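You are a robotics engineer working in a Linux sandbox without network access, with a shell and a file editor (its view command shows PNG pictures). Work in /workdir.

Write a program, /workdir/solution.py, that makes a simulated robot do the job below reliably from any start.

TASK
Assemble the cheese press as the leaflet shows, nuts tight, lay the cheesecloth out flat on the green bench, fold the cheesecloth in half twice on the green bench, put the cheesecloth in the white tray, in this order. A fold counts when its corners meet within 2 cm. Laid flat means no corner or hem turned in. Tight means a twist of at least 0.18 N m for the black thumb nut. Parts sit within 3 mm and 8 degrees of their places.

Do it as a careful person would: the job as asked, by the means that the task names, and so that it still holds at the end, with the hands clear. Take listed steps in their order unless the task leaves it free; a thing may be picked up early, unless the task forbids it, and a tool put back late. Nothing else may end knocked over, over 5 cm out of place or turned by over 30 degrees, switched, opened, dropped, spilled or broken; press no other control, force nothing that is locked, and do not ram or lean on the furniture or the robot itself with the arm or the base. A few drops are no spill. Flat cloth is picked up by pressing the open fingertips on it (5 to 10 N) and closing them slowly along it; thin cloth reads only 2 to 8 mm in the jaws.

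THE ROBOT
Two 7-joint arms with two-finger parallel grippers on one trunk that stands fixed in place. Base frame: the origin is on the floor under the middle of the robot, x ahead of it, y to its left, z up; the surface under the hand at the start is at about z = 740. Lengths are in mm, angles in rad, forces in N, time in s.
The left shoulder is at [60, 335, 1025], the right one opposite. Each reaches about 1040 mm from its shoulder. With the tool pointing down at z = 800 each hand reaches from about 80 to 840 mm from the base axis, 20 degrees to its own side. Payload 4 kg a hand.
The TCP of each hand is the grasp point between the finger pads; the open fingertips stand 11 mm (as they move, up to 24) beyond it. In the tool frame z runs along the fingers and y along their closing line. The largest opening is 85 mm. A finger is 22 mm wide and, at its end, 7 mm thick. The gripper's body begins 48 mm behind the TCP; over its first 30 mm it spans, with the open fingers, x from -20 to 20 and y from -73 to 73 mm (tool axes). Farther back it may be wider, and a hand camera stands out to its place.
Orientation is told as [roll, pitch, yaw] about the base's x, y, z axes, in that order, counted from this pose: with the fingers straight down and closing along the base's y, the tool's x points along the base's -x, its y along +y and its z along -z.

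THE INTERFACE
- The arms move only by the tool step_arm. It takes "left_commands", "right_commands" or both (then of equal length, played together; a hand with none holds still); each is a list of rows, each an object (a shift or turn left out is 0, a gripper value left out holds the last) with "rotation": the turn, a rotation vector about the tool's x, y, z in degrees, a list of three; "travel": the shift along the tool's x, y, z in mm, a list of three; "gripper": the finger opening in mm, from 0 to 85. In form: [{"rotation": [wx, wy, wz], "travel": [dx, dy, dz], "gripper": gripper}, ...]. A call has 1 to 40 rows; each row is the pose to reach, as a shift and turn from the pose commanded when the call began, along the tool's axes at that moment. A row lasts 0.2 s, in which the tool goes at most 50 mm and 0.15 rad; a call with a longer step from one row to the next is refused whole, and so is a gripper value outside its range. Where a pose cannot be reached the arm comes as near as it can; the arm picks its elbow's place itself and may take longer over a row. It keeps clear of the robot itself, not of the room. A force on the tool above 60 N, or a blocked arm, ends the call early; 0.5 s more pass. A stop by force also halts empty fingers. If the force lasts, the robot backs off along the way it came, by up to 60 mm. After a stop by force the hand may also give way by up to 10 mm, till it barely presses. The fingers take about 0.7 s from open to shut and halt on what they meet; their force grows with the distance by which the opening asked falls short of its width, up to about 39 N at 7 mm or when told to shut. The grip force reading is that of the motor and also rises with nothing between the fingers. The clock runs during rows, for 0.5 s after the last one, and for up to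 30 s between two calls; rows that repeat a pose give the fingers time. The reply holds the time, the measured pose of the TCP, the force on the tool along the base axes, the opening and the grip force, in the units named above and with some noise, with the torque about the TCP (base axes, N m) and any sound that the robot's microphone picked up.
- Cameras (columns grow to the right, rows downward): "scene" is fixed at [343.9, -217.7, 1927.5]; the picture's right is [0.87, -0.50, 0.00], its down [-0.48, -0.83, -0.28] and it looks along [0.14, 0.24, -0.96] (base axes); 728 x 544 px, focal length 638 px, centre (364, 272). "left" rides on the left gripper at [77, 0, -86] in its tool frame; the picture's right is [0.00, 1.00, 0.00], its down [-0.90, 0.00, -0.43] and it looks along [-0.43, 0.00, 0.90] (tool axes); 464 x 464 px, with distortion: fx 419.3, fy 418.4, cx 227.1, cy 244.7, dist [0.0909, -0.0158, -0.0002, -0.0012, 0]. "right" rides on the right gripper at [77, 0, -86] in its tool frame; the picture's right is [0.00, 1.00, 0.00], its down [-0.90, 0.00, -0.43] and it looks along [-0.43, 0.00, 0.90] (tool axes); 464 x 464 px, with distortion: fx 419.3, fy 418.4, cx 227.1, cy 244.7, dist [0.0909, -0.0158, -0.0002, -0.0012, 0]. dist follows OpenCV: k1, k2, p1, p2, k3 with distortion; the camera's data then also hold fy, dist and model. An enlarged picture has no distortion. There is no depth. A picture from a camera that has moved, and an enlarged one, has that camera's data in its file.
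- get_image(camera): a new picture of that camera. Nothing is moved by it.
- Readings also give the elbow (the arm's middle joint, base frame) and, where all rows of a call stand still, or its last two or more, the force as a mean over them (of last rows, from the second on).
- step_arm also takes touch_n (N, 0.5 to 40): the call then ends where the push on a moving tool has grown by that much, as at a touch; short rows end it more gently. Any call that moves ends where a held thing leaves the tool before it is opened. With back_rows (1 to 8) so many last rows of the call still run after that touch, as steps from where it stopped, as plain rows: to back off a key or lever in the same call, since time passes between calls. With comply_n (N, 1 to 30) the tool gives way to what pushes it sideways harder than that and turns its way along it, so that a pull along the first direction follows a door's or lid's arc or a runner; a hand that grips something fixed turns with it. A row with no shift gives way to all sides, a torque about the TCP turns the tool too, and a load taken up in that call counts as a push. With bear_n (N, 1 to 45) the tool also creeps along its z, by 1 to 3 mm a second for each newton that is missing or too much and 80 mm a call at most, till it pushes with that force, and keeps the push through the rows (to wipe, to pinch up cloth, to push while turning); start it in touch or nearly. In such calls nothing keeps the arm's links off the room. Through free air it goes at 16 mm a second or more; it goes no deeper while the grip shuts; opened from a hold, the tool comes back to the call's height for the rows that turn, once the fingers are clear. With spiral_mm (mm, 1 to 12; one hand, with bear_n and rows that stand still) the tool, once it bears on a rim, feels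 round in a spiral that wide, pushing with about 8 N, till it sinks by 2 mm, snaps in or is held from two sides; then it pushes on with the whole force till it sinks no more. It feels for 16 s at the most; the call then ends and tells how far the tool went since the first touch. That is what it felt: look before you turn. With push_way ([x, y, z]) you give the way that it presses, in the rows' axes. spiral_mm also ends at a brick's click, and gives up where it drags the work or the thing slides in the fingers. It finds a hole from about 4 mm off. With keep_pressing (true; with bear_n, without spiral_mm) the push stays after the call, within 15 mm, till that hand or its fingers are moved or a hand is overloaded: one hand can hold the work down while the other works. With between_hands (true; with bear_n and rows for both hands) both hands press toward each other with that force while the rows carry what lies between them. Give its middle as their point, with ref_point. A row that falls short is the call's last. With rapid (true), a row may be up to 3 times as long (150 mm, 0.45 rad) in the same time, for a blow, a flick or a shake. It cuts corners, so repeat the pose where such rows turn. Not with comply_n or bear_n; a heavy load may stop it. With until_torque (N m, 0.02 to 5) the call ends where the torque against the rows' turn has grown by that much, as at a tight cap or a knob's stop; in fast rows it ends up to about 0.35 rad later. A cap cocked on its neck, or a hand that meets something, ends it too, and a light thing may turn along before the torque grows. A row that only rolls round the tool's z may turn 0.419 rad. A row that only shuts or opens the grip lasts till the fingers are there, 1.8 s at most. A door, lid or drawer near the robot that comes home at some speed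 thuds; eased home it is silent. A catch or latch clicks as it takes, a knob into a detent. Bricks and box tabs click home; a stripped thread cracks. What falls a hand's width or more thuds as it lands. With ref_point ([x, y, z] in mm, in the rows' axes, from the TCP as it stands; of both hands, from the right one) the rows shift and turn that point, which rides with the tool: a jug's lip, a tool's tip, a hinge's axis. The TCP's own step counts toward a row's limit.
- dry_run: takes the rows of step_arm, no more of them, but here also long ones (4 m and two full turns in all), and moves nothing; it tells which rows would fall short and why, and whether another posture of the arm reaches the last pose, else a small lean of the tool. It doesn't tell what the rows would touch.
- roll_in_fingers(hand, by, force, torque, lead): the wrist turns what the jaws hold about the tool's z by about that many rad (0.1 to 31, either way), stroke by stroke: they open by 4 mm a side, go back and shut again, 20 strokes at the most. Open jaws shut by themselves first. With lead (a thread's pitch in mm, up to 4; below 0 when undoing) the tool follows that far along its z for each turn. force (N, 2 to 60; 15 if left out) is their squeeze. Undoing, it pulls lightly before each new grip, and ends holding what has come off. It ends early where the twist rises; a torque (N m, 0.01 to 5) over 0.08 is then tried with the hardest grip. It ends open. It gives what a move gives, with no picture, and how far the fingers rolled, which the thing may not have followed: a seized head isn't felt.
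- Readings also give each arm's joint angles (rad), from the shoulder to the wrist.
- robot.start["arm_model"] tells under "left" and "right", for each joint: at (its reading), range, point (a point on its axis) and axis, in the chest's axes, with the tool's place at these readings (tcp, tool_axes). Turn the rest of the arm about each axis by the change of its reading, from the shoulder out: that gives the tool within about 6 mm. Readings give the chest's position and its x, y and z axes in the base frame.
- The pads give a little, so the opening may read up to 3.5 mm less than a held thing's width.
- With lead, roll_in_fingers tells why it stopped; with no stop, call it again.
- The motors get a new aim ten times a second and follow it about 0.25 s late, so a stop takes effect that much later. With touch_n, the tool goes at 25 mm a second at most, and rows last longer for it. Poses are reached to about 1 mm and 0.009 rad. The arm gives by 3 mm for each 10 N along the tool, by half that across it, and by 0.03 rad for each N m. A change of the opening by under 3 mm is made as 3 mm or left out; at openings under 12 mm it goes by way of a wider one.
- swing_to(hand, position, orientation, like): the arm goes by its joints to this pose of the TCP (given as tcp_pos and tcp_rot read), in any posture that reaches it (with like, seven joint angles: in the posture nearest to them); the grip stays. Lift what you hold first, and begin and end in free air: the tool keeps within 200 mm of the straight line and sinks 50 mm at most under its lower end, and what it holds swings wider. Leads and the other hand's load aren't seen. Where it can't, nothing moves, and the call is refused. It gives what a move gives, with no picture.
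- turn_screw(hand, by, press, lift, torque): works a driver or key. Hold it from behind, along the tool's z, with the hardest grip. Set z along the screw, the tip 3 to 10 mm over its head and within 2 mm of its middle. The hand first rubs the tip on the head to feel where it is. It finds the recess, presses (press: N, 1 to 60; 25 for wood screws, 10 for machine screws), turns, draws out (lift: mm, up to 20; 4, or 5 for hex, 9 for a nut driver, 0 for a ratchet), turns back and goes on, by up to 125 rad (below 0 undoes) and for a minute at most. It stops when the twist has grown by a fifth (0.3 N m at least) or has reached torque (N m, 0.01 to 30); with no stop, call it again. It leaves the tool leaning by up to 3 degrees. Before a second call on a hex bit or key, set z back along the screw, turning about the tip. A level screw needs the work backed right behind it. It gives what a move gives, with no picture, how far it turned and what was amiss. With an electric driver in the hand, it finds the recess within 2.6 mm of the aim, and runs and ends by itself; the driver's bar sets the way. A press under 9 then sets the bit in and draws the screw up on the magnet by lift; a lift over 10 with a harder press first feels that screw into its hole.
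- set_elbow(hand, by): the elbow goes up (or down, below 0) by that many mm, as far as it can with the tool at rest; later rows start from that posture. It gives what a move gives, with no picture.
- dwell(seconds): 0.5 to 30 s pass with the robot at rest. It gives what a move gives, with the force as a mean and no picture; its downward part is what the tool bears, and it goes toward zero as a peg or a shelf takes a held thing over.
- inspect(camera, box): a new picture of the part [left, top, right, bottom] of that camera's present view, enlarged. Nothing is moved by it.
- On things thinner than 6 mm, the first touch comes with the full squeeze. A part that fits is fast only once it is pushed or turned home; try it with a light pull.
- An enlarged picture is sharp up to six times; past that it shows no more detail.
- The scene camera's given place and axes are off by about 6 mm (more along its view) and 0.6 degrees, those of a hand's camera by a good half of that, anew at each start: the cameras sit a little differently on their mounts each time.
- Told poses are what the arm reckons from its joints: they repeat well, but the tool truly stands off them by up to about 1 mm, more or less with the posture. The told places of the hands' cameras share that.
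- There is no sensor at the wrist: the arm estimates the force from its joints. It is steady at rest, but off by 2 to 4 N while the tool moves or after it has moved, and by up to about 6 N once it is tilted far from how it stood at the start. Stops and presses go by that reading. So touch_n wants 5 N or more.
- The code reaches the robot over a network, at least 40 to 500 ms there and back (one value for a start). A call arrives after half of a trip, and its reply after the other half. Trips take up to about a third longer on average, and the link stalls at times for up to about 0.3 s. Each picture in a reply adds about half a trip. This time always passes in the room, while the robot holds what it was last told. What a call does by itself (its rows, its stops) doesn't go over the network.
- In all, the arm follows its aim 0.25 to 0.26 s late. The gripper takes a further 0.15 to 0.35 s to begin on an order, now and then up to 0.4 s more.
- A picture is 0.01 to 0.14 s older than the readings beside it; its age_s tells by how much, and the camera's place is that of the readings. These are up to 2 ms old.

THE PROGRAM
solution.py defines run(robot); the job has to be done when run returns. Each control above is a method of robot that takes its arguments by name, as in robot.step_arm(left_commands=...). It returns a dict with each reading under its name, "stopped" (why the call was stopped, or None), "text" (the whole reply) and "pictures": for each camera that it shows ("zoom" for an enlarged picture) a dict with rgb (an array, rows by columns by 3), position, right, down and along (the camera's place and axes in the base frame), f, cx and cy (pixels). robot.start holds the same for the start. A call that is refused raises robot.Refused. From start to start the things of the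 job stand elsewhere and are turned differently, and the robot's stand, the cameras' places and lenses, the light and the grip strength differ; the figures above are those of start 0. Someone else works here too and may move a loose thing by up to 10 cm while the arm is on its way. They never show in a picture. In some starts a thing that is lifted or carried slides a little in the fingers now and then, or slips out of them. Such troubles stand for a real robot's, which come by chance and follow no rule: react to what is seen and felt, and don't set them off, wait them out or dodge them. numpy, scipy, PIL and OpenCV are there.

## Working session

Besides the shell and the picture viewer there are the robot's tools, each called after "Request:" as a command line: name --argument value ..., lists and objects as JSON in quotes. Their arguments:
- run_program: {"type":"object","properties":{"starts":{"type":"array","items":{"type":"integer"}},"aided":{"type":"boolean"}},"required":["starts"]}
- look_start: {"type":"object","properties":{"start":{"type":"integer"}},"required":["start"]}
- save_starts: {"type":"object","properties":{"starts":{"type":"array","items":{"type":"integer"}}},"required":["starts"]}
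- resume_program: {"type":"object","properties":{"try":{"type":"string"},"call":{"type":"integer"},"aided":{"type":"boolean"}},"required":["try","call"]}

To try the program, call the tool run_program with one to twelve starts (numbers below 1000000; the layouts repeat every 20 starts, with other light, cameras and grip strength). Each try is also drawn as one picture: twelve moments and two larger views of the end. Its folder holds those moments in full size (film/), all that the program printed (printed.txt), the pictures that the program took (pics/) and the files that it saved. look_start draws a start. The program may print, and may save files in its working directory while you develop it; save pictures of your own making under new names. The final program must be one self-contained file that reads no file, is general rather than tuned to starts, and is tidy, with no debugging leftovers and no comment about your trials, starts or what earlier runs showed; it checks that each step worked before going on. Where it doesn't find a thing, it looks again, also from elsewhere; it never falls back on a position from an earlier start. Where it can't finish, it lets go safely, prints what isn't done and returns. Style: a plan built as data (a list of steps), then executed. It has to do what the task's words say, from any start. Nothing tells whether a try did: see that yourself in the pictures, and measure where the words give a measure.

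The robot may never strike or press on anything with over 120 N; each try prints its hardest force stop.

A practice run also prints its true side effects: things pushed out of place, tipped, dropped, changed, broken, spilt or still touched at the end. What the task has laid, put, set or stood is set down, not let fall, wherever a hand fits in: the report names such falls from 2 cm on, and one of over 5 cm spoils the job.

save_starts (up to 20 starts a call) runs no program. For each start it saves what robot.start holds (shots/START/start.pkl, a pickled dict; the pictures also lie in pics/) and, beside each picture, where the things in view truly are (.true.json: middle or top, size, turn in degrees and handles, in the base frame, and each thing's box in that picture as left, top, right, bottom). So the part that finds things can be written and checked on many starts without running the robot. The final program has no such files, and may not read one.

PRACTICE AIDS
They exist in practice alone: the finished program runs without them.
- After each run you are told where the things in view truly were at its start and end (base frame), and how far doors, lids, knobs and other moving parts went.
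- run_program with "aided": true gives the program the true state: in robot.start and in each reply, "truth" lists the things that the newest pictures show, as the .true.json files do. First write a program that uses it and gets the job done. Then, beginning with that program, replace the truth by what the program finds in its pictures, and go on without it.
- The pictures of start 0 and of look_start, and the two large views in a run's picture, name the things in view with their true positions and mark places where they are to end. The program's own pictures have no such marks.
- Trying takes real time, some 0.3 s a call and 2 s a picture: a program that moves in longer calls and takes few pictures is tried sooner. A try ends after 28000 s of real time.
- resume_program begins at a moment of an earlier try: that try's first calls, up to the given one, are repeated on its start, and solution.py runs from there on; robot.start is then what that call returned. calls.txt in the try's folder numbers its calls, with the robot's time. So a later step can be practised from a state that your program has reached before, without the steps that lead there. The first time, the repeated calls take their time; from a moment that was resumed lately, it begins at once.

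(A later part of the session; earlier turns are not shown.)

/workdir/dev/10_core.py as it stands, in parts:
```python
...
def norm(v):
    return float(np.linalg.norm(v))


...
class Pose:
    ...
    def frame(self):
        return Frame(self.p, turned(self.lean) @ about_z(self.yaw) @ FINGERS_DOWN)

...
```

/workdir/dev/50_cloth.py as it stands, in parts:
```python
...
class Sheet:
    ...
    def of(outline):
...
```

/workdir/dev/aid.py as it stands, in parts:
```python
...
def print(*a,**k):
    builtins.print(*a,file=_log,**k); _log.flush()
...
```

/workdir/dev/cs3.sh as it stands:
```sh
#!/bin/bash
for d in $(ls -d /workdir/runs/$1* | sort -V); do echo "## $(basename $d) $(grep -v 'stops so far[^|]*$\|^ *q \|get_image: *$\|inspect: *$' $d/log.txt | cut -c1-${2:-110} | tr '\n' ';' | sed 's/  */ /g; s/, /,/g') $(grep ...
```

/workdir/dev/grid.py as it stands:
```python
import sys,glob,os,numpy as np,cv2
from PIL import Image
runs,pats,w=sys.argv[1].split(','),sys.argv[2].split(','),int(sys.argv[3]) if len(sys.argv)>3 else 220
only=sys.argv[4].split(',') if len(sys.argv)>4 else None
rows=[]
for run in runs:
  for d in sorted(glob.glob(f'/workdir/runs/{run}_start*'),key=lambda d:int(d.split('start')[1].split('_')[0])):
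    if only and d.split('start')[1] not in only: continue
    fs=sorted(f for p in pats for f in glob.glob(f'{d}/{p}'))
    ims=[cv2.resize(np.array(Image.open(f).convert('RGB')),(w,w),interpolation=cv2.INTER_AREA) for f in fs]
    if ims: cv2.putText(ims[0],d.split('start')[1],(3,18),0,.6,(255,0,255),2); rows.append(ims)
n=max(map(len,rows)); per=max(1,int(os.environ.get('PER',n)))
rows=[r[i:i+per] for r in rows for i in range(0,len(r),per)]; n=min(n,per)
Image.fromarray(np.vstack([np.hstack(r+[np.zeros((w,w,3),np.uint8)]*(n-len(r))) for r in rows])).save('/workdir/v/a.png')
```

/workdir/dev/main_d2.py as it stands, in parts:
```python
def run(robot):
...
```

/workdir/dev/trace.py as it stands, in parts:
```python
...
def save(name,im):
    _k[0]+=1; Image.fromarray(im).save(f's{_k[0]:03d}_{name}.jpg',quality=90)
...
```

```bash
cd /workdir; ls runs/057_start26; PER=8 python3 dev/grid.py 057 '*zF0.png,*zF1.png,*laid.png,*sight.png,*off.png,*zF2.png,*zT.png' 200
```

```text
calls.txt
film
film.png
log.txt
pics
printed.txt
s01_z.pkl
s01_z.png
s02_near.pkl
s02_near.png
s03_z.pkl
s03_z.png
s04_z.pkl
s04_z.png
s05_zF0.pkl
s05_zF0.png
s06_near.pkl
s06_near.png
s07_zF1.pkl
s07_zF1.png
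s08_laid.pkl
s08_laid.png
s09_sight.pkl
s09_sight.png
s10_sight.pkl
s10_sight.png
s11_over.pkl
s11_over.png
s12_off.pkl
s12_off.png
s13_zF2.pkl
s13_zF2.png
s14_zT.pkl
s14_zT.png
solution.py
```

View /workdir/v/a.png

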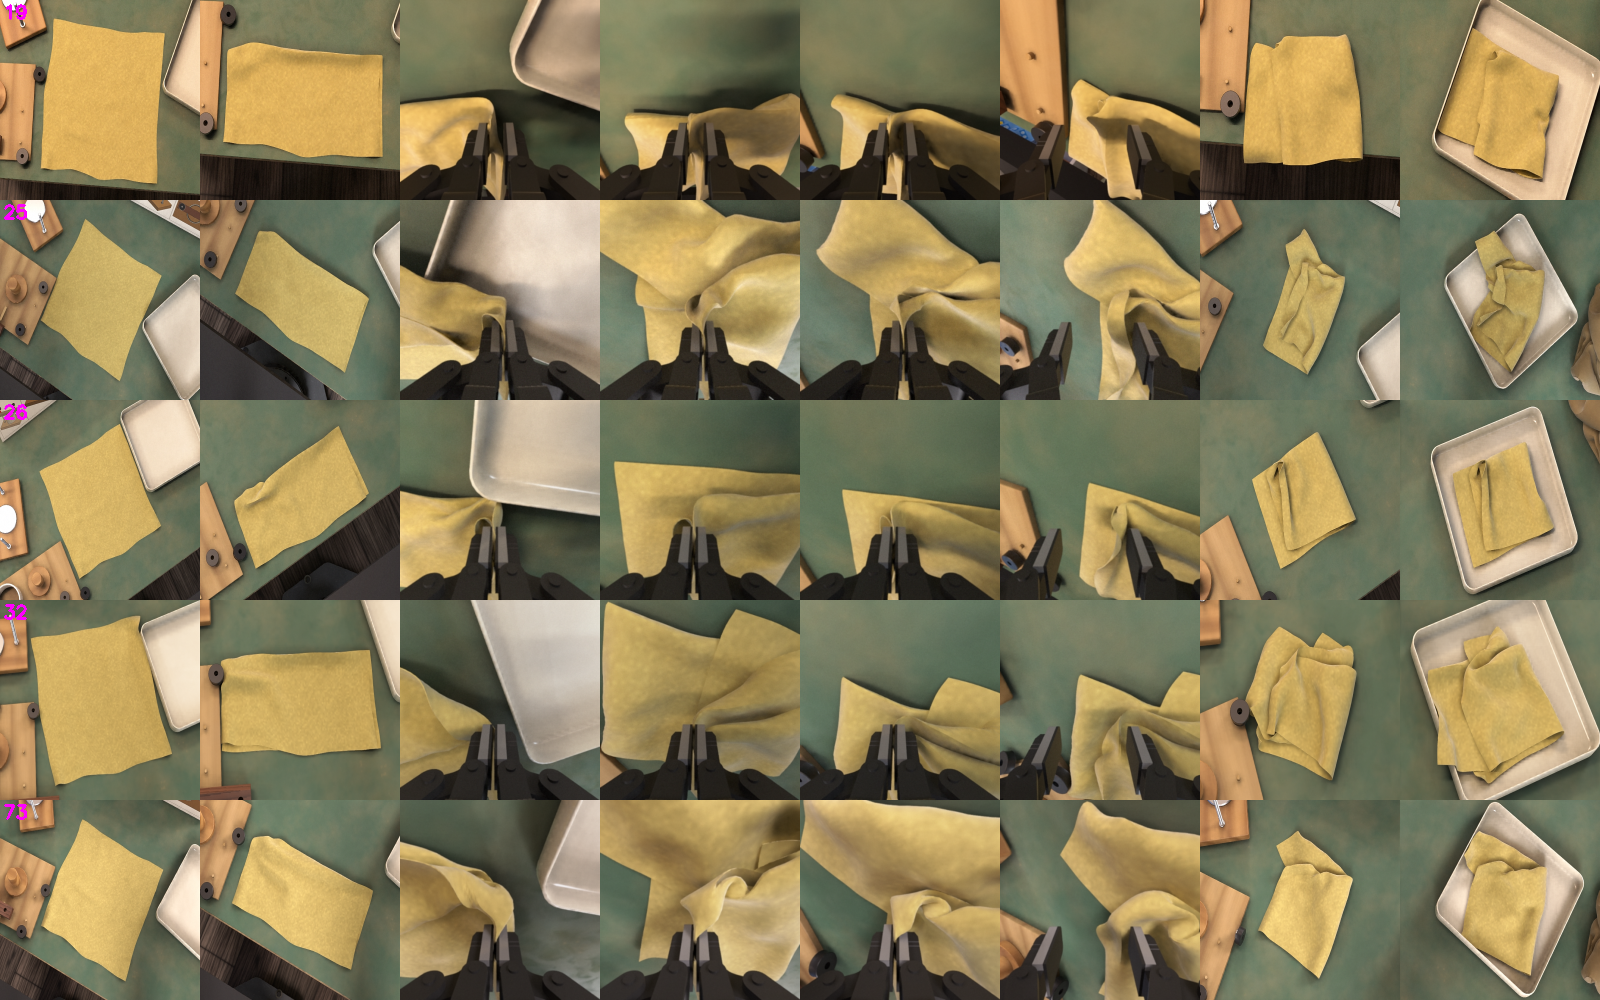

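```bash
cd /workdir; for i in $(seq 1 24); do echo "c$i: $(grep -o '^def [a-z_0-9]*' dev/main_c$i.py | cut -c5- | tr '\n' ' ') $(grep '^VAR' dev/main_c$i.py | cut -c1-200)"; done; for i in 1 2 3 4; do echo "r$i: $(grep -o '^def [a-z_0-9]*' dev/main_r$i.py | cut -c5- | tr '\n' ' ')"; done; grep -o '^def [a-z_0-9]*' dev/cl.py dev/cl2.py dev/nip.py dev/nip_old.py dev/cdev.py | cut -d' ' -f2 | tr '\n' ' '; dev/cs3.sh 056 110 | cut -c1-900
```

```text
c1: pinch run  
c2: tip pinch park run  
c3: tip pinch park run  
c4: tip pinch park arc letgo run  
c5: run  
c6: tip low pinch park arc letgo run  
c7: tip low pinch park letgo outline extremes run  
c8: release run  
c9: run  
c10: run  
c11: run  
c12: run  
c13: lift2 zs run  
c14: run  
c15: run  
c16: run  
c17: run  VAR={175:("side",0,2),47:("side",0,1),195:("end",14,2),67:("end",14,1),41:("end",14,2),215:("end",30,1),87:("end",30,2)}
c18: run  VAR={235:("left",0,0,A),63:("left",10,1,A),76:("right",10,0,A),54:("right",0,1,B),50:("left",10,0,B),53:("right",10,1,A),69:("right",0,0,B)}
c19: state2 end_nips wipe fold_flip fold_wide fold_mid run  VAR=dict(zip(range(73,200,20),'abcdefg'))
c20: run  VAR=dict(zip((213,233,253,74,94,89,109),[(13,8,48,'R1'),(13,20,48,'E1'),(13,35,48,'R1'),(26,20,48,'E2'),(7,20,48,'E1'),(13,20,80,'E2'),(26,8,48,'P2')]))
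c21: run  VAR=dict(zip((213,233,253,74,94,193,76),[(30,48,3,40),(30,48,3,80),(30,48,20,60),(22,48,10,80),(38,48,10,60),(22,40,40,60),(30,40,10,100)]))
c22: run  VAR=dict(zip((213,233,253,74,94,193,76),[((3,0),(34,142),(7,0),None),((12,0),(34,142),(13,0),78),((5,.55),(34,142),(7,.5),45),((12,0),(48,143),(7,.5),None),((5,.55),(34,128),(13,0),78),((5,.55),(70,14
c23: run  VAR=dict(zip((213,233,253,74,94,193,76),[(3,(0,0),('left',0,0)),(1,(-3,0),('right',-3,0)),(3,(3,0),('right',3,0)),(0,(0,.6),('left',0,.6)),(3,(-3,.6),('right',-3,.6)),(8,(6,.6),('left',6,.6)),(0,(0,0,
c24: run  VAR=dict(zip((213,233,253,74,94,193,76),[(('right',16),{},'own'),(('right',42),{},'own'),(('right',60),{'single':True},'own'),(('left',16),{},'flip'),(('left',42),{},'centre'),(('right',16),{},'centre
r1:  run 
r2: true_sheet run 
r3: run 
r4: zoomed spose study run 
tip low pinch park letgo outline extremes spot route line spread reachable way drag toppinch bear pair lay flatten spreadof park zs report  axes variant flatrep line stretch_pair opened state3 spread_side smooth fold_h state4 regrouped bites iron fold_two transfer zs report  axes variant flatrep line spread_side stretch_pair fold_h state2 brush opened state3 shut fold_mid transfer cheat_calibrate _keepreply _z truecorners spreadof  gaps check_holding hang ## 056_start60 V {};tray err [12.8 3.7]; b [[6,9]] [[-9,-15]]; g 2.0 2.0; g 2.0 2.0; e 24 23;F0 [312,312] K [151,-157,-2] [161,158,-2] [-156,155,-2] [-163,-158,-2] open 1.0; b [] []; g 1.6 2.0; g 2.0 2.0; #72 step_arm: left hand out of reach,approached as far as the arm can: row 4 (row 4: joint 6 at its end (1 ;F1 [167,323] miss [37,-17,-1] [-2,-14,0]; b [] [[9,11],[-8,-26]]; g 5.2 2.0; S 326/326 z [1,1,2,0]; g 2.9 2.0; S 171/172 z [19,1,2,37];F2 [168,154] SPREAD 161/161 x [101,-30,-31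,-41] y [-53,6,25,22] z [8,1,1,11]; b []; g 11.2; S 161/161 z [7,1,1,11]; g 11.2; S 109/110 z [27,1,3,14]; g 10.8; S 28/31 z [18,5,7,18];T [171,157] SPREAD 30/32 x [20,-8,-4,-8] y [2,-9,7,0] z [18,5,7,18]; 
## 056_start63 V {'force': 9};tray err [-0.2 1.2]; b [[1,5]] [[-4,-6]]; g 2.6 2.0; g 2.3 1.7; e 17 13;F0 [311,313] K [161,-155,-2] [165,160,-2] [-155,154,-2] [-152,-161,-1] open 1.0; b [] []; g 2.0 4.0; g 2.0 2.0; #72 step_arm: right hand out of reach,approached as far as the arm can: row 4 (row 4: joint 6 at its end (1;F1 [157,317] miss [1,3,-2] [2,3,0]; b [] [[-9,-17],[-6,-18]]; g 5.9 4.0; S 276/276 z [1,1,1,2]; g 3.6 3.6; S 67/73 z [29,1,1,29];F2 [167,151] SPREAD 23/26 x [-12,8,6,-2] y [-8,4,4,0] z [13,1,1,12]; b []; g 9.9; S 24/26 z [13,1,1,12]; g 2.6; S 25/28 z [13,1,1,12]; g 3.6; S 32/34 z [18,5,6,20];T [170,152] SPREAD 32/34 x [-16,8,9,-2] y [-13,8,6,-1] z [18,5,6,20]; 
## 056_start74 V {};tray err [-1.8 3.8]; b [[-3,8]] [[1,-6]]; g 1.6 2.0; g 1.6 2.0; e 20 13;F0 [309,309] K [158,-156,-2] [165,157,-2] [-154,144,-2] [-152,-166,-2] open 0.98; b [] []; g 2.0 5.2; g 2.0 2.0;F1 [154,313] miss [4,4,0] [3,5,0]; b [] [[-4,-12],[0,-16]]; g 5.6 7.9; S 277/277 z [1,1,1,3]; g 2.3 2.9; S 64/71 z [32,1,1,33]; !! swing_to was refused: it found no way there; nothing moved;F2 [156,151] SPREAD 30/37 x [13,-5,-11,4] y [-10,8,8,-5] z [25,1,3,30]; b []; g 2.9; S 25/38 z [31,1,3,35]; g 2.9; S 30/35 z [18,2,1,18]; g 2.9; S 34/39 z [23,5,5,22];T [154,158] SPREAD 34/38 x [2,1,-4,1] y [-18,16,16,-14] z [22,5,5,22]; 
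## 056_start76 V {'opening': 30,'height': 85};tray err [-1.6 0.8]; b [[-4,4]] [[0,-4]]; g 3.6 4.7; g 2.1 2.1; e 21 16;F0 [312,313] K [163,-156,-2] [165,158,-2] [-154,149,-2] [-149,-166,-2] open 1.0; b [] []; g 2.1 6.5; g 2.1 2.1;F1 [155,315] miss [17,-2,-1] [-1,-1,1]; b [] [[0,5],[-2,-12]]; g 10.9 9.6; S 277/277 z [0,2,1,0]; g 3.9 9.6; S 145/145 z [12,1,1,25];F2 [160,143] SPREAD 30/38 x [21,-8,-7,-7] y [2,-4,2,1] z [25,1,1,28]; b []; g 12.0; S 25/37 z [29,1,1,28]; g 11.7; S 26/30 z [16,1,1,21]; g 9.6; S 17/22 z [20,5,5,22];T [157,154] SPREAD 17/22 x [12,-4,-3,-5] y [-2,-1,2,0] z [20,5,5,22]; 
## 056_start94 V {'height': 58};tray err [-3.3 -0.1]; b [[0,9]] [[-2,-6]]; g 3.2 1.9; g 2.6 1.9; e 21 18;F0 [310,311] K [158,-153,-2] [162,161,-2] [-157,149,-2] [-153,-162,-2] open 0.99; b [] []; g 1.9 1.9; g 1.9 1.9;F1 [157,315] miss [1,1,-3] [-1,6,-1]; b [] [[-6,-17],[-5,-18]]; g 7.7 4.5; S 274/274 z [0,1,2,8]; g 4.8 2.6; S 64/73 z [20,1,2,37];F2 [163,153] SPREAD 6/18 x [0,2,1,-3] y [-1,3,0,-1] z [18,1,1,16]; b []; g 11.2; S 6/18 z [18,1,1,17]; g 8.0; S 11/21 z [19,1,1,17]; g 2.9; S 19/27 z [25,5,6,20];T [164,152] SPREAD 19/27 x [-10,5,5,0] y [-9,2,3,5] z [25,5,5,20]; 
## 056_start213 V {};tray err [-1.5 0.4]; b [[-3,8]] [[-1,-5]]; g 2.5 1.6; g 1.9 1.6; e 18 12;F0 [311,313] K [161,-157,-2] [158,158,-2] [-160,146,-2] [-153,-161,-2] open 1.0; b [] []; g 4.0 2.8; g 1.9 1.6;F1 [155,320] miss [4,-13,0] [-3,-7,1]; b [] [[-2,-15],[-15,-19]]; #82 step_arm: stops so far: 1,the hardest at 60 N | stopped in row 7 (right hand): the force on the tool pa; g 3.1 4.0; S 279/279 z [0,2,1,6]; g 3.1 4.0; S 80/87 z [30,2,1,36];F2 [158,161] SPREAD 22/22 x [10,-10,-7,8] y [0,-1,9,-7] z [12,2,1,6]; b []; g 3.1; S 21/21 z [12,2,1,7]; g 2.8; S 23/24 z [11,2,1,8]; g 2.8; S 30/32 z [18,5,6,14];T [156,165] SPREAD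 30/32 x [0,-6,1,5] y [-10,13,12,-15] z [17,5,6,14]; 
## 056_start233 V {'opening': 30};TROUBLE the tray cannot be made out; 
```

```bash
cd /workdir; for r in 054 055; do echo $r; dev/cs3.sh $r 110 | sed 's/.*\(V [^;]*\);.*F1 /\1 F1 /' | cut -c1-520; done; grep -n "def fold_two" -A28 dev/nip.py
```

```text
054
V (0,(0,0.6),('left',0,0.6)) F1 [154,316] miss [1,-5,10] [6,-10,16]; b [] [[-9,-4],[1,3]]; g 9.2 6.5; g 8.8 2.9; down x [-68,-73,-78,-71] y [-178,-141,-127,-170] z [7,25,6,1]; off x [-63,-76,-78,-65] y [-209,-186,-171,-201] z [6,2,21,1]; pat x [-59,-74,-76,-61] y [-240,-218,-204,-232] z [5,1,20,1];F2 [162,157] SPREAD 40 x [5,-5,-4,4] y [-18,6,21,-10] z [5,1,20,1]; b [[3,-1],[-7,-25],[-3,-7]]; g 3.2; g 2.9; h x [19,9,19,15] y [11,22,28,14] z [255,254,256,234]; g 2.9; laid x [-49,-58,-56,-55] y [-48,-37,-39,-42] z [2
## 054_start76 V (0,(0,0,30),('right',0,0,32)); b [[1,-2]] [[2,1]]; g 1.6 0.0;TROUBLE the right hand does not hold the cloth; 
V (3,(-3,0.6),('right',-3,0.6)) F1 [164,318] miss [16,-4,8] [25,-10,18]; b [] [[5,15],[1,0]]; g 6.7 4.8; #73 step_arm: stopped in row 4 (left hand): the held thing left the tool; g 0.0 2.9;TROUBLE the left hand does not hold the cloth; 
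V (8,(6,0.6),('left',6,0.6)) F1 [168,319] miss [26,-7,7] [21,-15,14]; b [] [[-9,-15],[6,6]]; g 3.0 0.4;TROUBLE the right hand does not hold the cloth; 
V (3,(0,0),('left',0,0)) F1 [157,317] miss [3,-1,13] [12,-5,16]; b [] [[-2,-12],[3,0]]; g 9.9 4.0; g 9.6 2.5; down x [-71,-65,-79,-72] y [-174,-128,-129,-171] z [8,35,4,1]; off x [-71,-62,-73,-71] y [-176,-157,-127,-172] z [3,4,20,1]; pat x [-67,-60,-70,-67] y [-203,-184,-159,-199] z [3,4,16,1];F2 [159,162] SPREAD 44 x [-2,6,-2,-2] y [-17,2,27,-13] z [3,4,16,1]; b [[-1,1],[-20,-7],[-4,-2]]; g 4.0; g 2.8; h x [14,7,4,8] y [16,22,29,20] z [234,246,256,231]; g 2.8; laid x [-53,-59,-56,-59] y [-46,-40,-43,-40] z [5,16,
V (1,(-3,0),('right',-3,0)) F1 [159,318] miss [10,-5,12] [10,-9,15]; b [] [[4,14],[0,3]]; g 2.3 4.3; #73 step_arm: stopped in row 4 (left hand): the held thing left the tool; g 0.0 2.0;TROUBLE the left hand does not hold the cloth; 
V (3,(3,0),('right',3,0)) F1 [157,315] miss [4,-1,3] [11,-11,16]; b [] [[0,1],[-1,-3]]; g 3.1 5.3; g 1.7 2.9; down x [-58,-70,-76,-69] y [101,153,163,124] z [10,6,1,3]; off x [-65,-70,-76,-66] y [180,154,161,125] z [10,4,1,18]; pat x [-59,-65,-72,-68] y [180,175,178,154] z [24,7,1,23];F2 [158,150] SPREAD 27 x [7,1,-6,-3] y [8,3,7,-17] z [24,7,1,23]; b [[-9,-10],[-8,-2],[0,0],[-19,15]]; g 1.7; g 1.7; h x [-45,-53,-55,7] y [48,45,47,-32] z [15,6,-2,245]; g 1.7; laid x [94,84,146,-61] y [-53,75,-41,31] z [20,6,5,24];T
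055
V (('left',16),{},'flip') F1 [156,316] miss [1,1,0] [3,5,0]; g 6.8 3.6; g 3.2 2.3; down x [-81,-68,-70,-73] y [102,162,158,117] z [4,1,1,13]; off x [-82,-67,-68,-76] y [130,163,161,143] z [26,1,1,20]; iron x [-75,-64,-65,-73] y [177,173,172,176] z [7,1,1,7];F2 [165,152] SPREAD 12/13 x [-6,5,4,-4] y [2,-1,-2,1] z [7,1,1,7]; b []; g 4.3; g 2.3; h x [-23,-11,-5,-23] y [14,3,29,24] z [48,47,58,52]; g 2.3; laid x [9,54,72,29] y [-62,-93,-56,-43] z [5,5,20,5];TRAY [158,165] SPREAD 69/69 x [-34,18,33,-17] y [-3,-32,7,28] 
V (('left',72),{'single': True},'flip') F1 [158,318] miss [3,-1,-1] [4,2,0]; g 3.6; g 3.1; down x [-59,-70,-76,-54] y [87,163,162,150] z [22,1,1,17]; off x [-76,-70,-75,-59] y [139,166,165,157] z [38,1,1,14]; iron x [-79,-70,-74,-58] y [167,178,177,169] z [11,1,1,14]; iron2 x [-80,-67,-71,-55] y [175,184,184,176] z [8,1,1,14];F2 [164,158] SPREAD 25/26 x [-12,1,-3,13] y [-6,5,4,-3] z [8,1,1,14]; b []; g 3.1; g 2.9; h x [-38,-20,-17,-27] y [31,14,15,37] z [70,54,55,74]; g 2.9; laid x [-59,17,44,-20] y [-58,-112,-83,-
V (('left',42),{},'centre') F1 [156,327] miss [7,-20,1] [-19,-14,1]; g 11.2 4.8; g 10.9 2.6; down x [-75,-77,-59,-73] y [107,162,175,122] z [16,2,1,40]; off x [-82,-78,-62,-81] y [144,165,179,155] z [19,3,1,9]; iron x [-82,-74,-56,-80] y [174,179,194,169] z [18,3,1,6]; iron2 x [-79,-71,-54,-78] y [179,184,197,174] z [19,3,1,6];F2 [161,160] SPREAD 33/36 x [-8,-1,17,-8] y [-4,0,13,-9] z [19,3,1,6]; b []; g 2.9; g 2.9; h x [-50,-49,-30,-54] y [39,-32,-31,-2] z [56,42,47,59]; g 2.6; laid x [-64,-116,-110,-108] y [75,-1
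V (('right',16),{},'centre') F1 [153,311] miss [4,1,0] [19,-51,0]; g 2.2 5.9; g 2.2 1.9; down x [-76,-32,-71,-79] y [-165,-56,-117,-164] z [1,14,2,1]; off x [-75,-34,-66,-77] y [-169,-60,-103,-170] z [1,19,3,1]; iron x [-64,-34,-59,-66] y [-193,-83,-127,-194] z [1,20,9,2];F2 [158,149] SPREAD 116/117 x [-10,25,-2,-12] y [-43,65,22,-44] z [1,20,8,2]; b []; g 4.4; g 3.3; h x [-43,-42,-35,-47] y [21,-13,-20,21] z [52,85,67,60]; g 3.3; laid x [-116,-82,-80,-117] y [-30,-49,-70,-27] z [21,9,11,24];TRAY [161,160] SPREAD 5
V (('right',16),{},'own') F1 [157,315] miss [-11,-8,-12] [-1,5,-1]; g 8.4 3.7; g 8.1 3.7; down x [-73,-66,-67,-62] y [-154,-120,-119,-147] z [1,5,5,10]; off x [-73,-61,-63,-55] y [-155,-121,-121,-146] z [1,23,24,2]; iron x [-75,-69,-69,-57] y [-166,-154,-158,-155] z [1,18,17,2];F2 [158,154] SPREAD 21/22 x [-7,-2,-2,10] y [-8,4,0,4] z [1,18,17,2]; b [[-1,1],[-13,-4],[-10,-1],[-21,4]]; g 7.1; g 3.1; h x [-89,17,20,22] y [-57,17,12,11] z [12,263,256,235]; g 3.1; laid x [-70,-49,-44,-53] y [-59,-47,-52,-54] z [5,37,31,
V (('right',42),{},'own') F1 [157,317] miss [1,0,-1] [-1,5,-1]; g 6.5 3.6; g 3.2 3.2; down x [-64,-70,-71,-64] y [-159,-113,-114,-159] z [1,8,9,2]; off x [-61,-70,-71,-62] y [-170,-141,-142,-170] z [1,22,21,1]; iron x [-63,-73,-73,-64] y [-178,-161,-161,-178] z [1,23,18,2]; iron2 x [-60,-71,-71,-61] y [-184,-171,-172,-185] z [1,21,15,2];F2 [161,153] SPREAD 17/26 x [5,-5,-5,4] y [-6,7,6,-7] z [1,21,15,2]; b [[-2,0],[-4,-17],[-3,-16],[0,0]]; g 2.9; g 2.9; h x [-89,11,9,22] y [-33,26,26,14] z [4,274,261,235]; g 2.9; l
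V (('right',60),{'single': True},'own') F1 [156,318] miss [3,-3,-1] [0,-2,0]; g 4.8; g 1.9; down x [-75,-60,-69,-78] y [-165,-114,-112,-164] z [2,15,13,2]; off x [-76,-48,-72,-79] y [-182,-135,-150,-180] z [1,31,24,2]; iron x [-73,-52,-47,-77] y [-187,-154,-195,-184] z [1,28,12,3]; iron2 x [-71,-54,-46,-75] y [-191,-173,-200,-189] z [1,10,12,2];F2 [156,162] SPREAD 31/33 x [-10,9,14,-14] y [-2,14,-13,1] z [1,10,12,2]; b [[-1,3],[-26,5],[-10,28],[0,-2]]; g 3.1; g 3.1; h x [-91,18,33,14] y [-56,17,10,20] z [3,250,265,
87:def fold_two(job,s,far,inset,force=18,op=44,outside=5,short=38,height=12,single=False):
88-    C,X,Y=axes(s); near=[h for h in HANDS if h!=far][0]; k=int(SIDE[far]); o=s.frame.yaw-k*PI/2; F=Frame(at_height(s.frame.p,BENCH),s.frame.R)
89-    a,b=((C[0],C[3]),(C[1],C[2]))[::k]
90-    def nips(e):
91-        u=unit(e[0]-e[1])
92-        if single: return {near:Nip(e[1]+u*inset,o,k,0)}
93-        return {far:Nip(e[0]-u*18,o,k,.2+.003*(inset-16)),near:Nip(e[1]+u*inset,o,k,-.28-.002*(inset-16))}
94-    N,to=nips(a),nips(b)
95-    held=scoop(job,N,op,force,outside,1.0); zs(job,'g',near)
96-    ends={h:n.moved(short) for h,n in to.items()}
97-    D=np.mean([norm(ends[h].point-held[h].point) for h in held])
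98-    st=lambda sh,z: posed({h:held[h].toward(ends[h],sh) for h in held},0,z)
99-    carry(job,st(.04,18),st(.42,.42*D),st(.58,.42*D),st(.88,height+.12*D),speed=110); check_holding(job,held)
100-    carry(job,st(1,height),speed=60,rest=1); state4(job,'down',F,near)
101-    open_along(job,{h:-along(n.out) for h,n in to.items()},40); lift_off(job,held); state4(job,'off',F,near)
102-    back={h:Nip(n.point,n.out+PI,-n.camera,n.splay) for h,n in to.items()}
103-    iron(job,back); state4(job,'iron',F,near)
104-    if inset>25:
105-        n=back[near]
106-        if not single: job.arms.park([far])
107-        iron(job,{near:Nip(b[1]+X*10,n.out,n.camera,0)}); state4(job,'iron2',F,near)
108-def transfer(job,s,tray,how,force=20,op=50,outside=5,t=1.8):
109-    g=job.arms; C,X,Y=axes(s); o=s.frame.yaw+PI; ty=wrap(tray.yaw,PI/2)+PI; flap=op-outside
110-    k=1 if s.frame.local(truecorners().mean(0))[1]>0 else -1; half=110; land=145; way=1
111-    if how=='own': n=Nip(C[2 if k>0 else 3],o-k*PI/4,1); ty-=k*PI/4
112-    else: n=Nip(C[0 if k>0 else 1],o-k*PI/4+PI,-1); ty+=PI-k*PI/4; way=-1 if how=='flip' else 1
113-    bites({0:n}); n=scoop(job,{'right':n},op,force,outside,t)['right']; zs(job,'t')
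114-    L=2*half-flap
115-    P=lambda x,z: {'right':Nip(tray.p+along(ty)*x*way+UP*(4+z),ty,n.camera).pose('right')}
```

```bash
cd /workdir; cat > /tmp/f1.py <<'E'
import glob,pickle,numpy as np,math
np.set_printoptions(precision=0,suppress=True,linewidth=200)
for d in sorted(glob.glob('runs/05[67]_*')):
    a,b=glob.glob(d+'/*zF0.pkl'),glob.glob(d+'/*zF1.pkl')
    if not b: continue
    A=pickle.load(open(a[0],'rb'))[2]; B=pickle.load(open(b[0],'rb'))[2]
    ya=math.degrees(math.atan2(*((A[1]-A[0]+A[2]-A[3])[[0,1]]*[-1,1]))); yb=math.degrees(math.atan2(*((B[1]-B[0]+B[2]-B[3])[[0,1]]*[-1,1])))
    R=np.array([[math.cos(math.radians(yb)),-math.sin(math.radians(yb))],[math.sin(math.radians(yb)),math.cos(math.radians(yb))]])
    print(d[5:],'flat',A.mean(0)[:2],round(ya),'hem',B.mean(0)[:2],round(yb),'miss',(B[0]-B[3])[:2]@R,(B[1]-B[2])[:2]@R,'len',round(np.linalg.norm(B[0]-B[1])),round(np.linalg.norm(B[2]-B[3])))
E
python3 /tmp/f1.py; PER=6 python3 dev/grid.py 056,057 '*zF1.png' 260; python3 - <<'E'
import glob,numpy as np,cv2
from PIL import Image
fs=sorted(glob.glob('/workdir/runs/05[67]_*/*zF1.png'))+['/workdir/runs/057_start22/s02_near.png']
ims=[cv2.resize(np.array(Image.open(f).convert('RGB')),(390,300),interpolation=cv2.INTER_AREA) for f in fs]
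for im,f in zip(ims,fs): cv2.putText(im,f.split('/')[3],(3,18),0,.6,(255,0,255),2)
Image.fromarray(np.vstack([np.hstack(ims[i:i+4]) for i in (0,4,8)])).save('/workdir/v/a.png')
E
```

```text
056_start213 flat [484. -38.] -2 hem [317. -42.] -4 miss [  4. -13.] [-3. -7.] len 317 311
056_start60 flat [491.  -0.] -2 hem [361.   3.] -2 miss [ 37. -17.] [ -3. -14.] len 316 313
056_start63 flat [490.  25.] 1 hem [338.   4.] 14 miss [1. 3.] [2. 3.] len 315 315
056_start74 flat [486.  -9.] -1 hem [344.  -8.] 2 miss [4. 4.] [3. 5.] len 317 316
056_start76 flat [486. -16.] -2 hem [350. -30.] 6 miss [17. -3.] [-1. -1.] len 316 314
056_start94 flat [484.  -4.] -2 hem [339.  -8.] 1 miss [1. 1.] [-1.  6.] len 316 311
057_start19 flat [487. -52.] -2 hem [330. -37.] -1 miss [ 1. -7.] [ 7. -2.] len 319 314
057_start25 flat [486.  68.] -2 hem [253.  29.] 0 miss [-1. -6.] [ 4. -2.] len 318 314
057_start26 flat [534.  18.] -3 hem [292.  -4.] -3 miss [  4. -10.] [11. -7.] len 317 314
057_start32 flat [529. -96.] 10 hem [382. -89.] 0 miss [ 1. -7.] [-11.  -1.] len 320 314
057_start73 flat [484. -32.] -2 hem [314. -47.] -2 miss [2. 4.] [46.  4.] len 315 315
```

View /workdir/v/a.png

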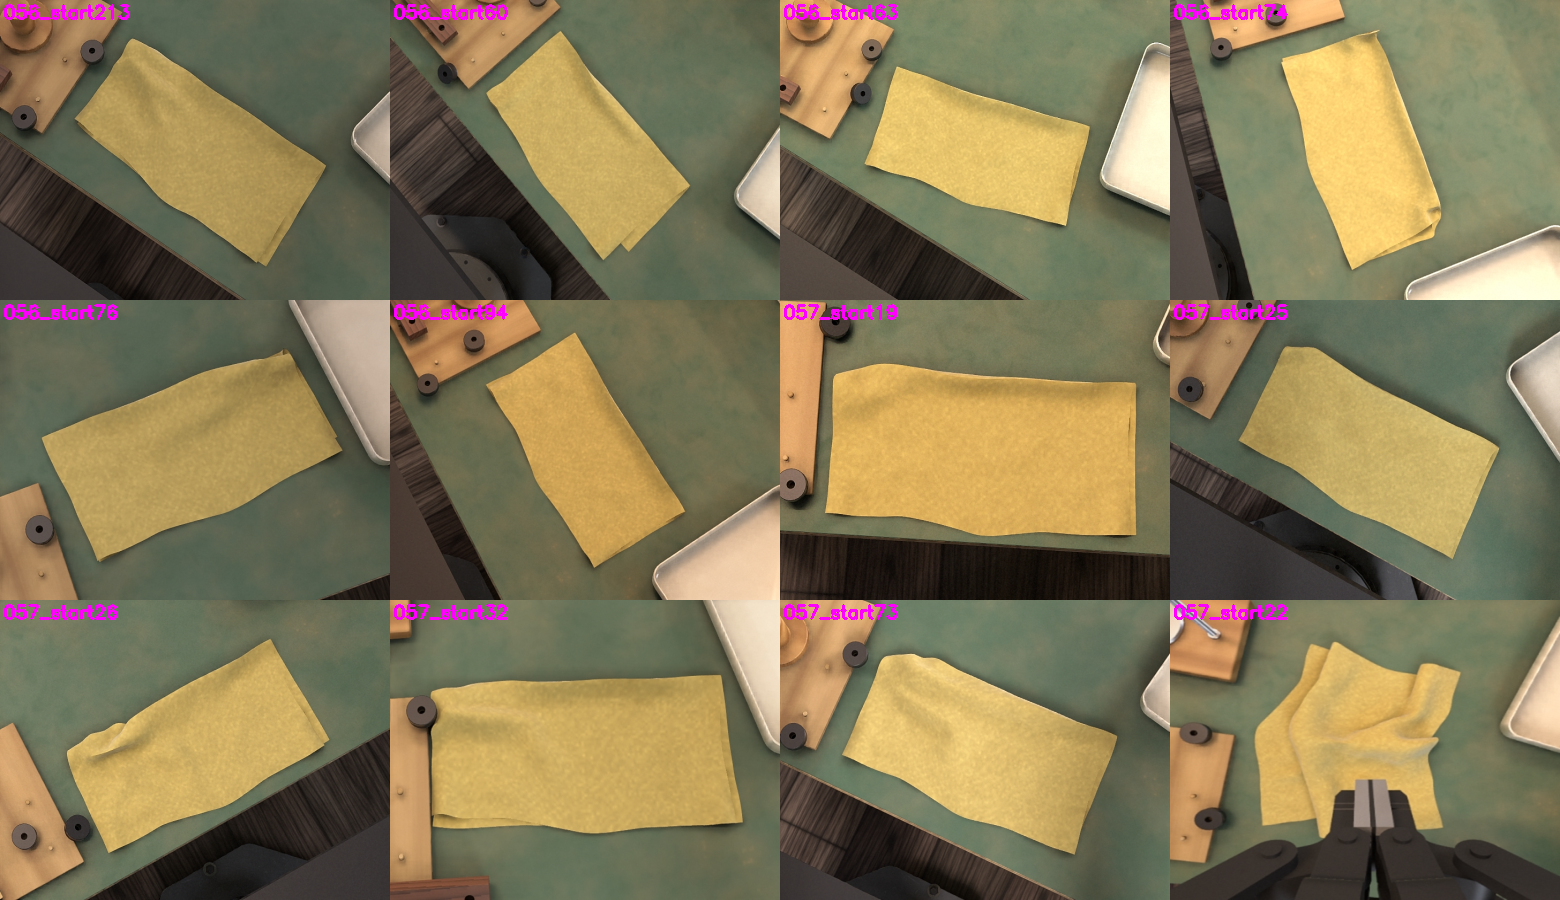

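```bash
cd /workdir; cp dev/60_fold.py dev/flip_60_fold.txt; python3 - <<'E'
import pickle,runpy,numpy as np
import subprocess
subprocess.run('cat dev/[1-5][0-9]_*.py > /tmp/lib.py',shell=True)
L=runpy.run_path('/tmp/lib.py'); np.set_printoptions(precision=1,suppress=True)
import glob
for f in sorted(glob.glob('runs/057_*/*near.pkl')):
    pic,p,R,gap,mount,K=pickle.load(open(f,'rb'))
    v=L['View'](pic,mount); s=L['Sheet'].of(L['cloth_outline'](v))
    print(f[9:],[ (c-K[np.argmin(np.linalg.norm(K-c,axis=1))])[:2].round().astype(int).tolist() for c in s.corners],mount[:3],np.degrees(mount[3:]).round(2))
E
```

```text
start18/s02_near.pkl [[2, 11], [-2, 1], [3, 1], [0, 3]] [-2.3 -0.  -4.1] [-0.4 -0.   0. ]
start19/s02_near.pkl [[-1, 1], [-4, 0], [-1, -2], [-1, 1]] [ 1.9  2.3 -5.6] [-0.  -0.2 -0.1]
start19/s06_near.pkl [[-3, 0], [-3, -1], [0, -4], [-3, 2]] [ 1.9  2.3 -5.6] [-0.  -0.2 -0.1]
start22/s02_near.pkl [[-2, 1], [-4, 0], [1, -1], [-2, 1]] [-3.3  3.5 -6.4] [-0.4 -0.1  0.3]
start25/s02_near.pkl [[9, 2], [-5, 0], [1, 2], [-4, 4]] [-2.2  2.4 -7.2] [-0.4 -0.3  0.3]
start25/s06_near.pkl [[-5, 1], [-3, -2], [-1, -1], [0, 2]] [-2.2  2.4 -7.2] [-0.4 -0.3  0.3]
start26/s02_near.pkl [[10, -6], [-3, 0], [2, 0], [0, 3]] [ 2.6  0.1 -0.3] [ 0.1  0.1 -0.1]
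start26/s06_near.pkl [[-1, 1], [-2, -1], [-1, -3], [1, 2]] [ 2.6  0.1 -0.3] [ 0.1  0.1 -0.1]
start32/s02_near.pkl [[7, -17], [-2, 0], [1, -2], [0, 1]] [ 2.1  1.6 -0. ] [ 0.   0.2 -0.1]
start32/s06_near.pkl [[-3, -1], [-1, -3], [-2, -5], [-1, 1]] [ 2.1  1.6 -0. ] [ 0.   0.2 -0.1]
start73/s02_near.pkl [[10, -8], [-1, 0], [4, 2], [-1, 2]] [2.3 1.5 1.7] [-0.1 -0.2  0.2]
start73/s06_near.pkl [[-2, 0], [-1, -2], [1, -3], [0, 2]] [2.3 1.5 1.7] [-0.1 -0.2  0.2]
```

```bash
cd /workdir; python3 - <<'E'
import pickle,runpy,numpy as np,glob
L=runpy.run_path('/tmp/lib.py'); np.set_printoptions(precision=1,suppress=True)
for f in sorted(glob.glob('runs/057_*/s01_z.pkl')):
    pic,mount,K=pickle.load(open(f,'rb'))
    for m in (mount,0*mount):
        v=L['View'](pic,m); s=L['Sheet'].of(L['cloth_outline'](v))
        print(f[9:17],[ (c-K[np.argmin(np.linalg.norm(K-c,axis=1))])[:2].round().astype(int).tolist() for c in s.corners],m[:3],np.degrees(m[3:]).round(2),round(np.degrees(s.frame.yaw)))
E
```

```text
start18/ [[-3, 3], [-4, 1], [1, -1], [0, 1]] [ 0.1  0.5 -0.7] [-0.1 -0.1  0.5] 12
start18/ [[2, 4], [-1, 3], [4, -1], [5, 0]] [ 0.  0. -0.] [-0. -0.  0.] 12
start19/ [[-3, 1], [-5, 0], [2, 0], [-1, 2]] [ 0.2  0.3 -1.5] [0.1 0.  0.3] 8
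start19/ [[-4, 2], [-7, 1], [0, -1], [-1, 2]] [ 0.  0. -0.] [0. 0. 0.] 9
start22/ [[13, -4], [2, -4], [4, -20], [12, -16]] [ 0.3 -0.2  2.1] [-0.5  0.  -3.3] 6
start22/ [[10, 0], [9, 0], [12, 1], [8, 2]] [ 0. -0.  0.] [-0.  0. -0.] 2
start25/ [[-4, 2], [-9, -4], [-6, 5], [-12, 6]] [ 0.2  0.8 -3.4] [ 0.2 -0.1  1.6] -9
start25/ [[-1, 2], [-11, -3], [-9, -2], [-9, 0]] [ 0.  0. -0.] [ 0. -0.  0.] -7
start26/ [[22, -1], [5, 6], [5, -5], [12, -2]] [-0.9  0.4  3.8] [-0.3 -0.4 -2.1] -2
start26/ [[20, -21], [9, -14], [9, -14], [7, -12]] [-0.  0.  0.] [-0. -0. -0.] -4
start32/ [[30, -24], [8, -6], [5, -13], [10, -16]] [ 3.2 -1.2 -9.6] [ 0.6  0.8 -1.2] 3
start32/ [[11, -3], [-8, 12], [-5, 8], [-4, 8]] [ 0. -0. -0.] [ 0.  0. -0.] 2
start73/ [[-5, 0], [-14, -1], [-7, 7], [-18, 9]] [-0.2  1.5 -3.1] [-0.2  0.1  2.6] 23
start73/ [[7, 8], [-10, 7], [-3, 2], [-4, 6]] [-0.  0. -0.] [-0.  0.  0.] 26
```

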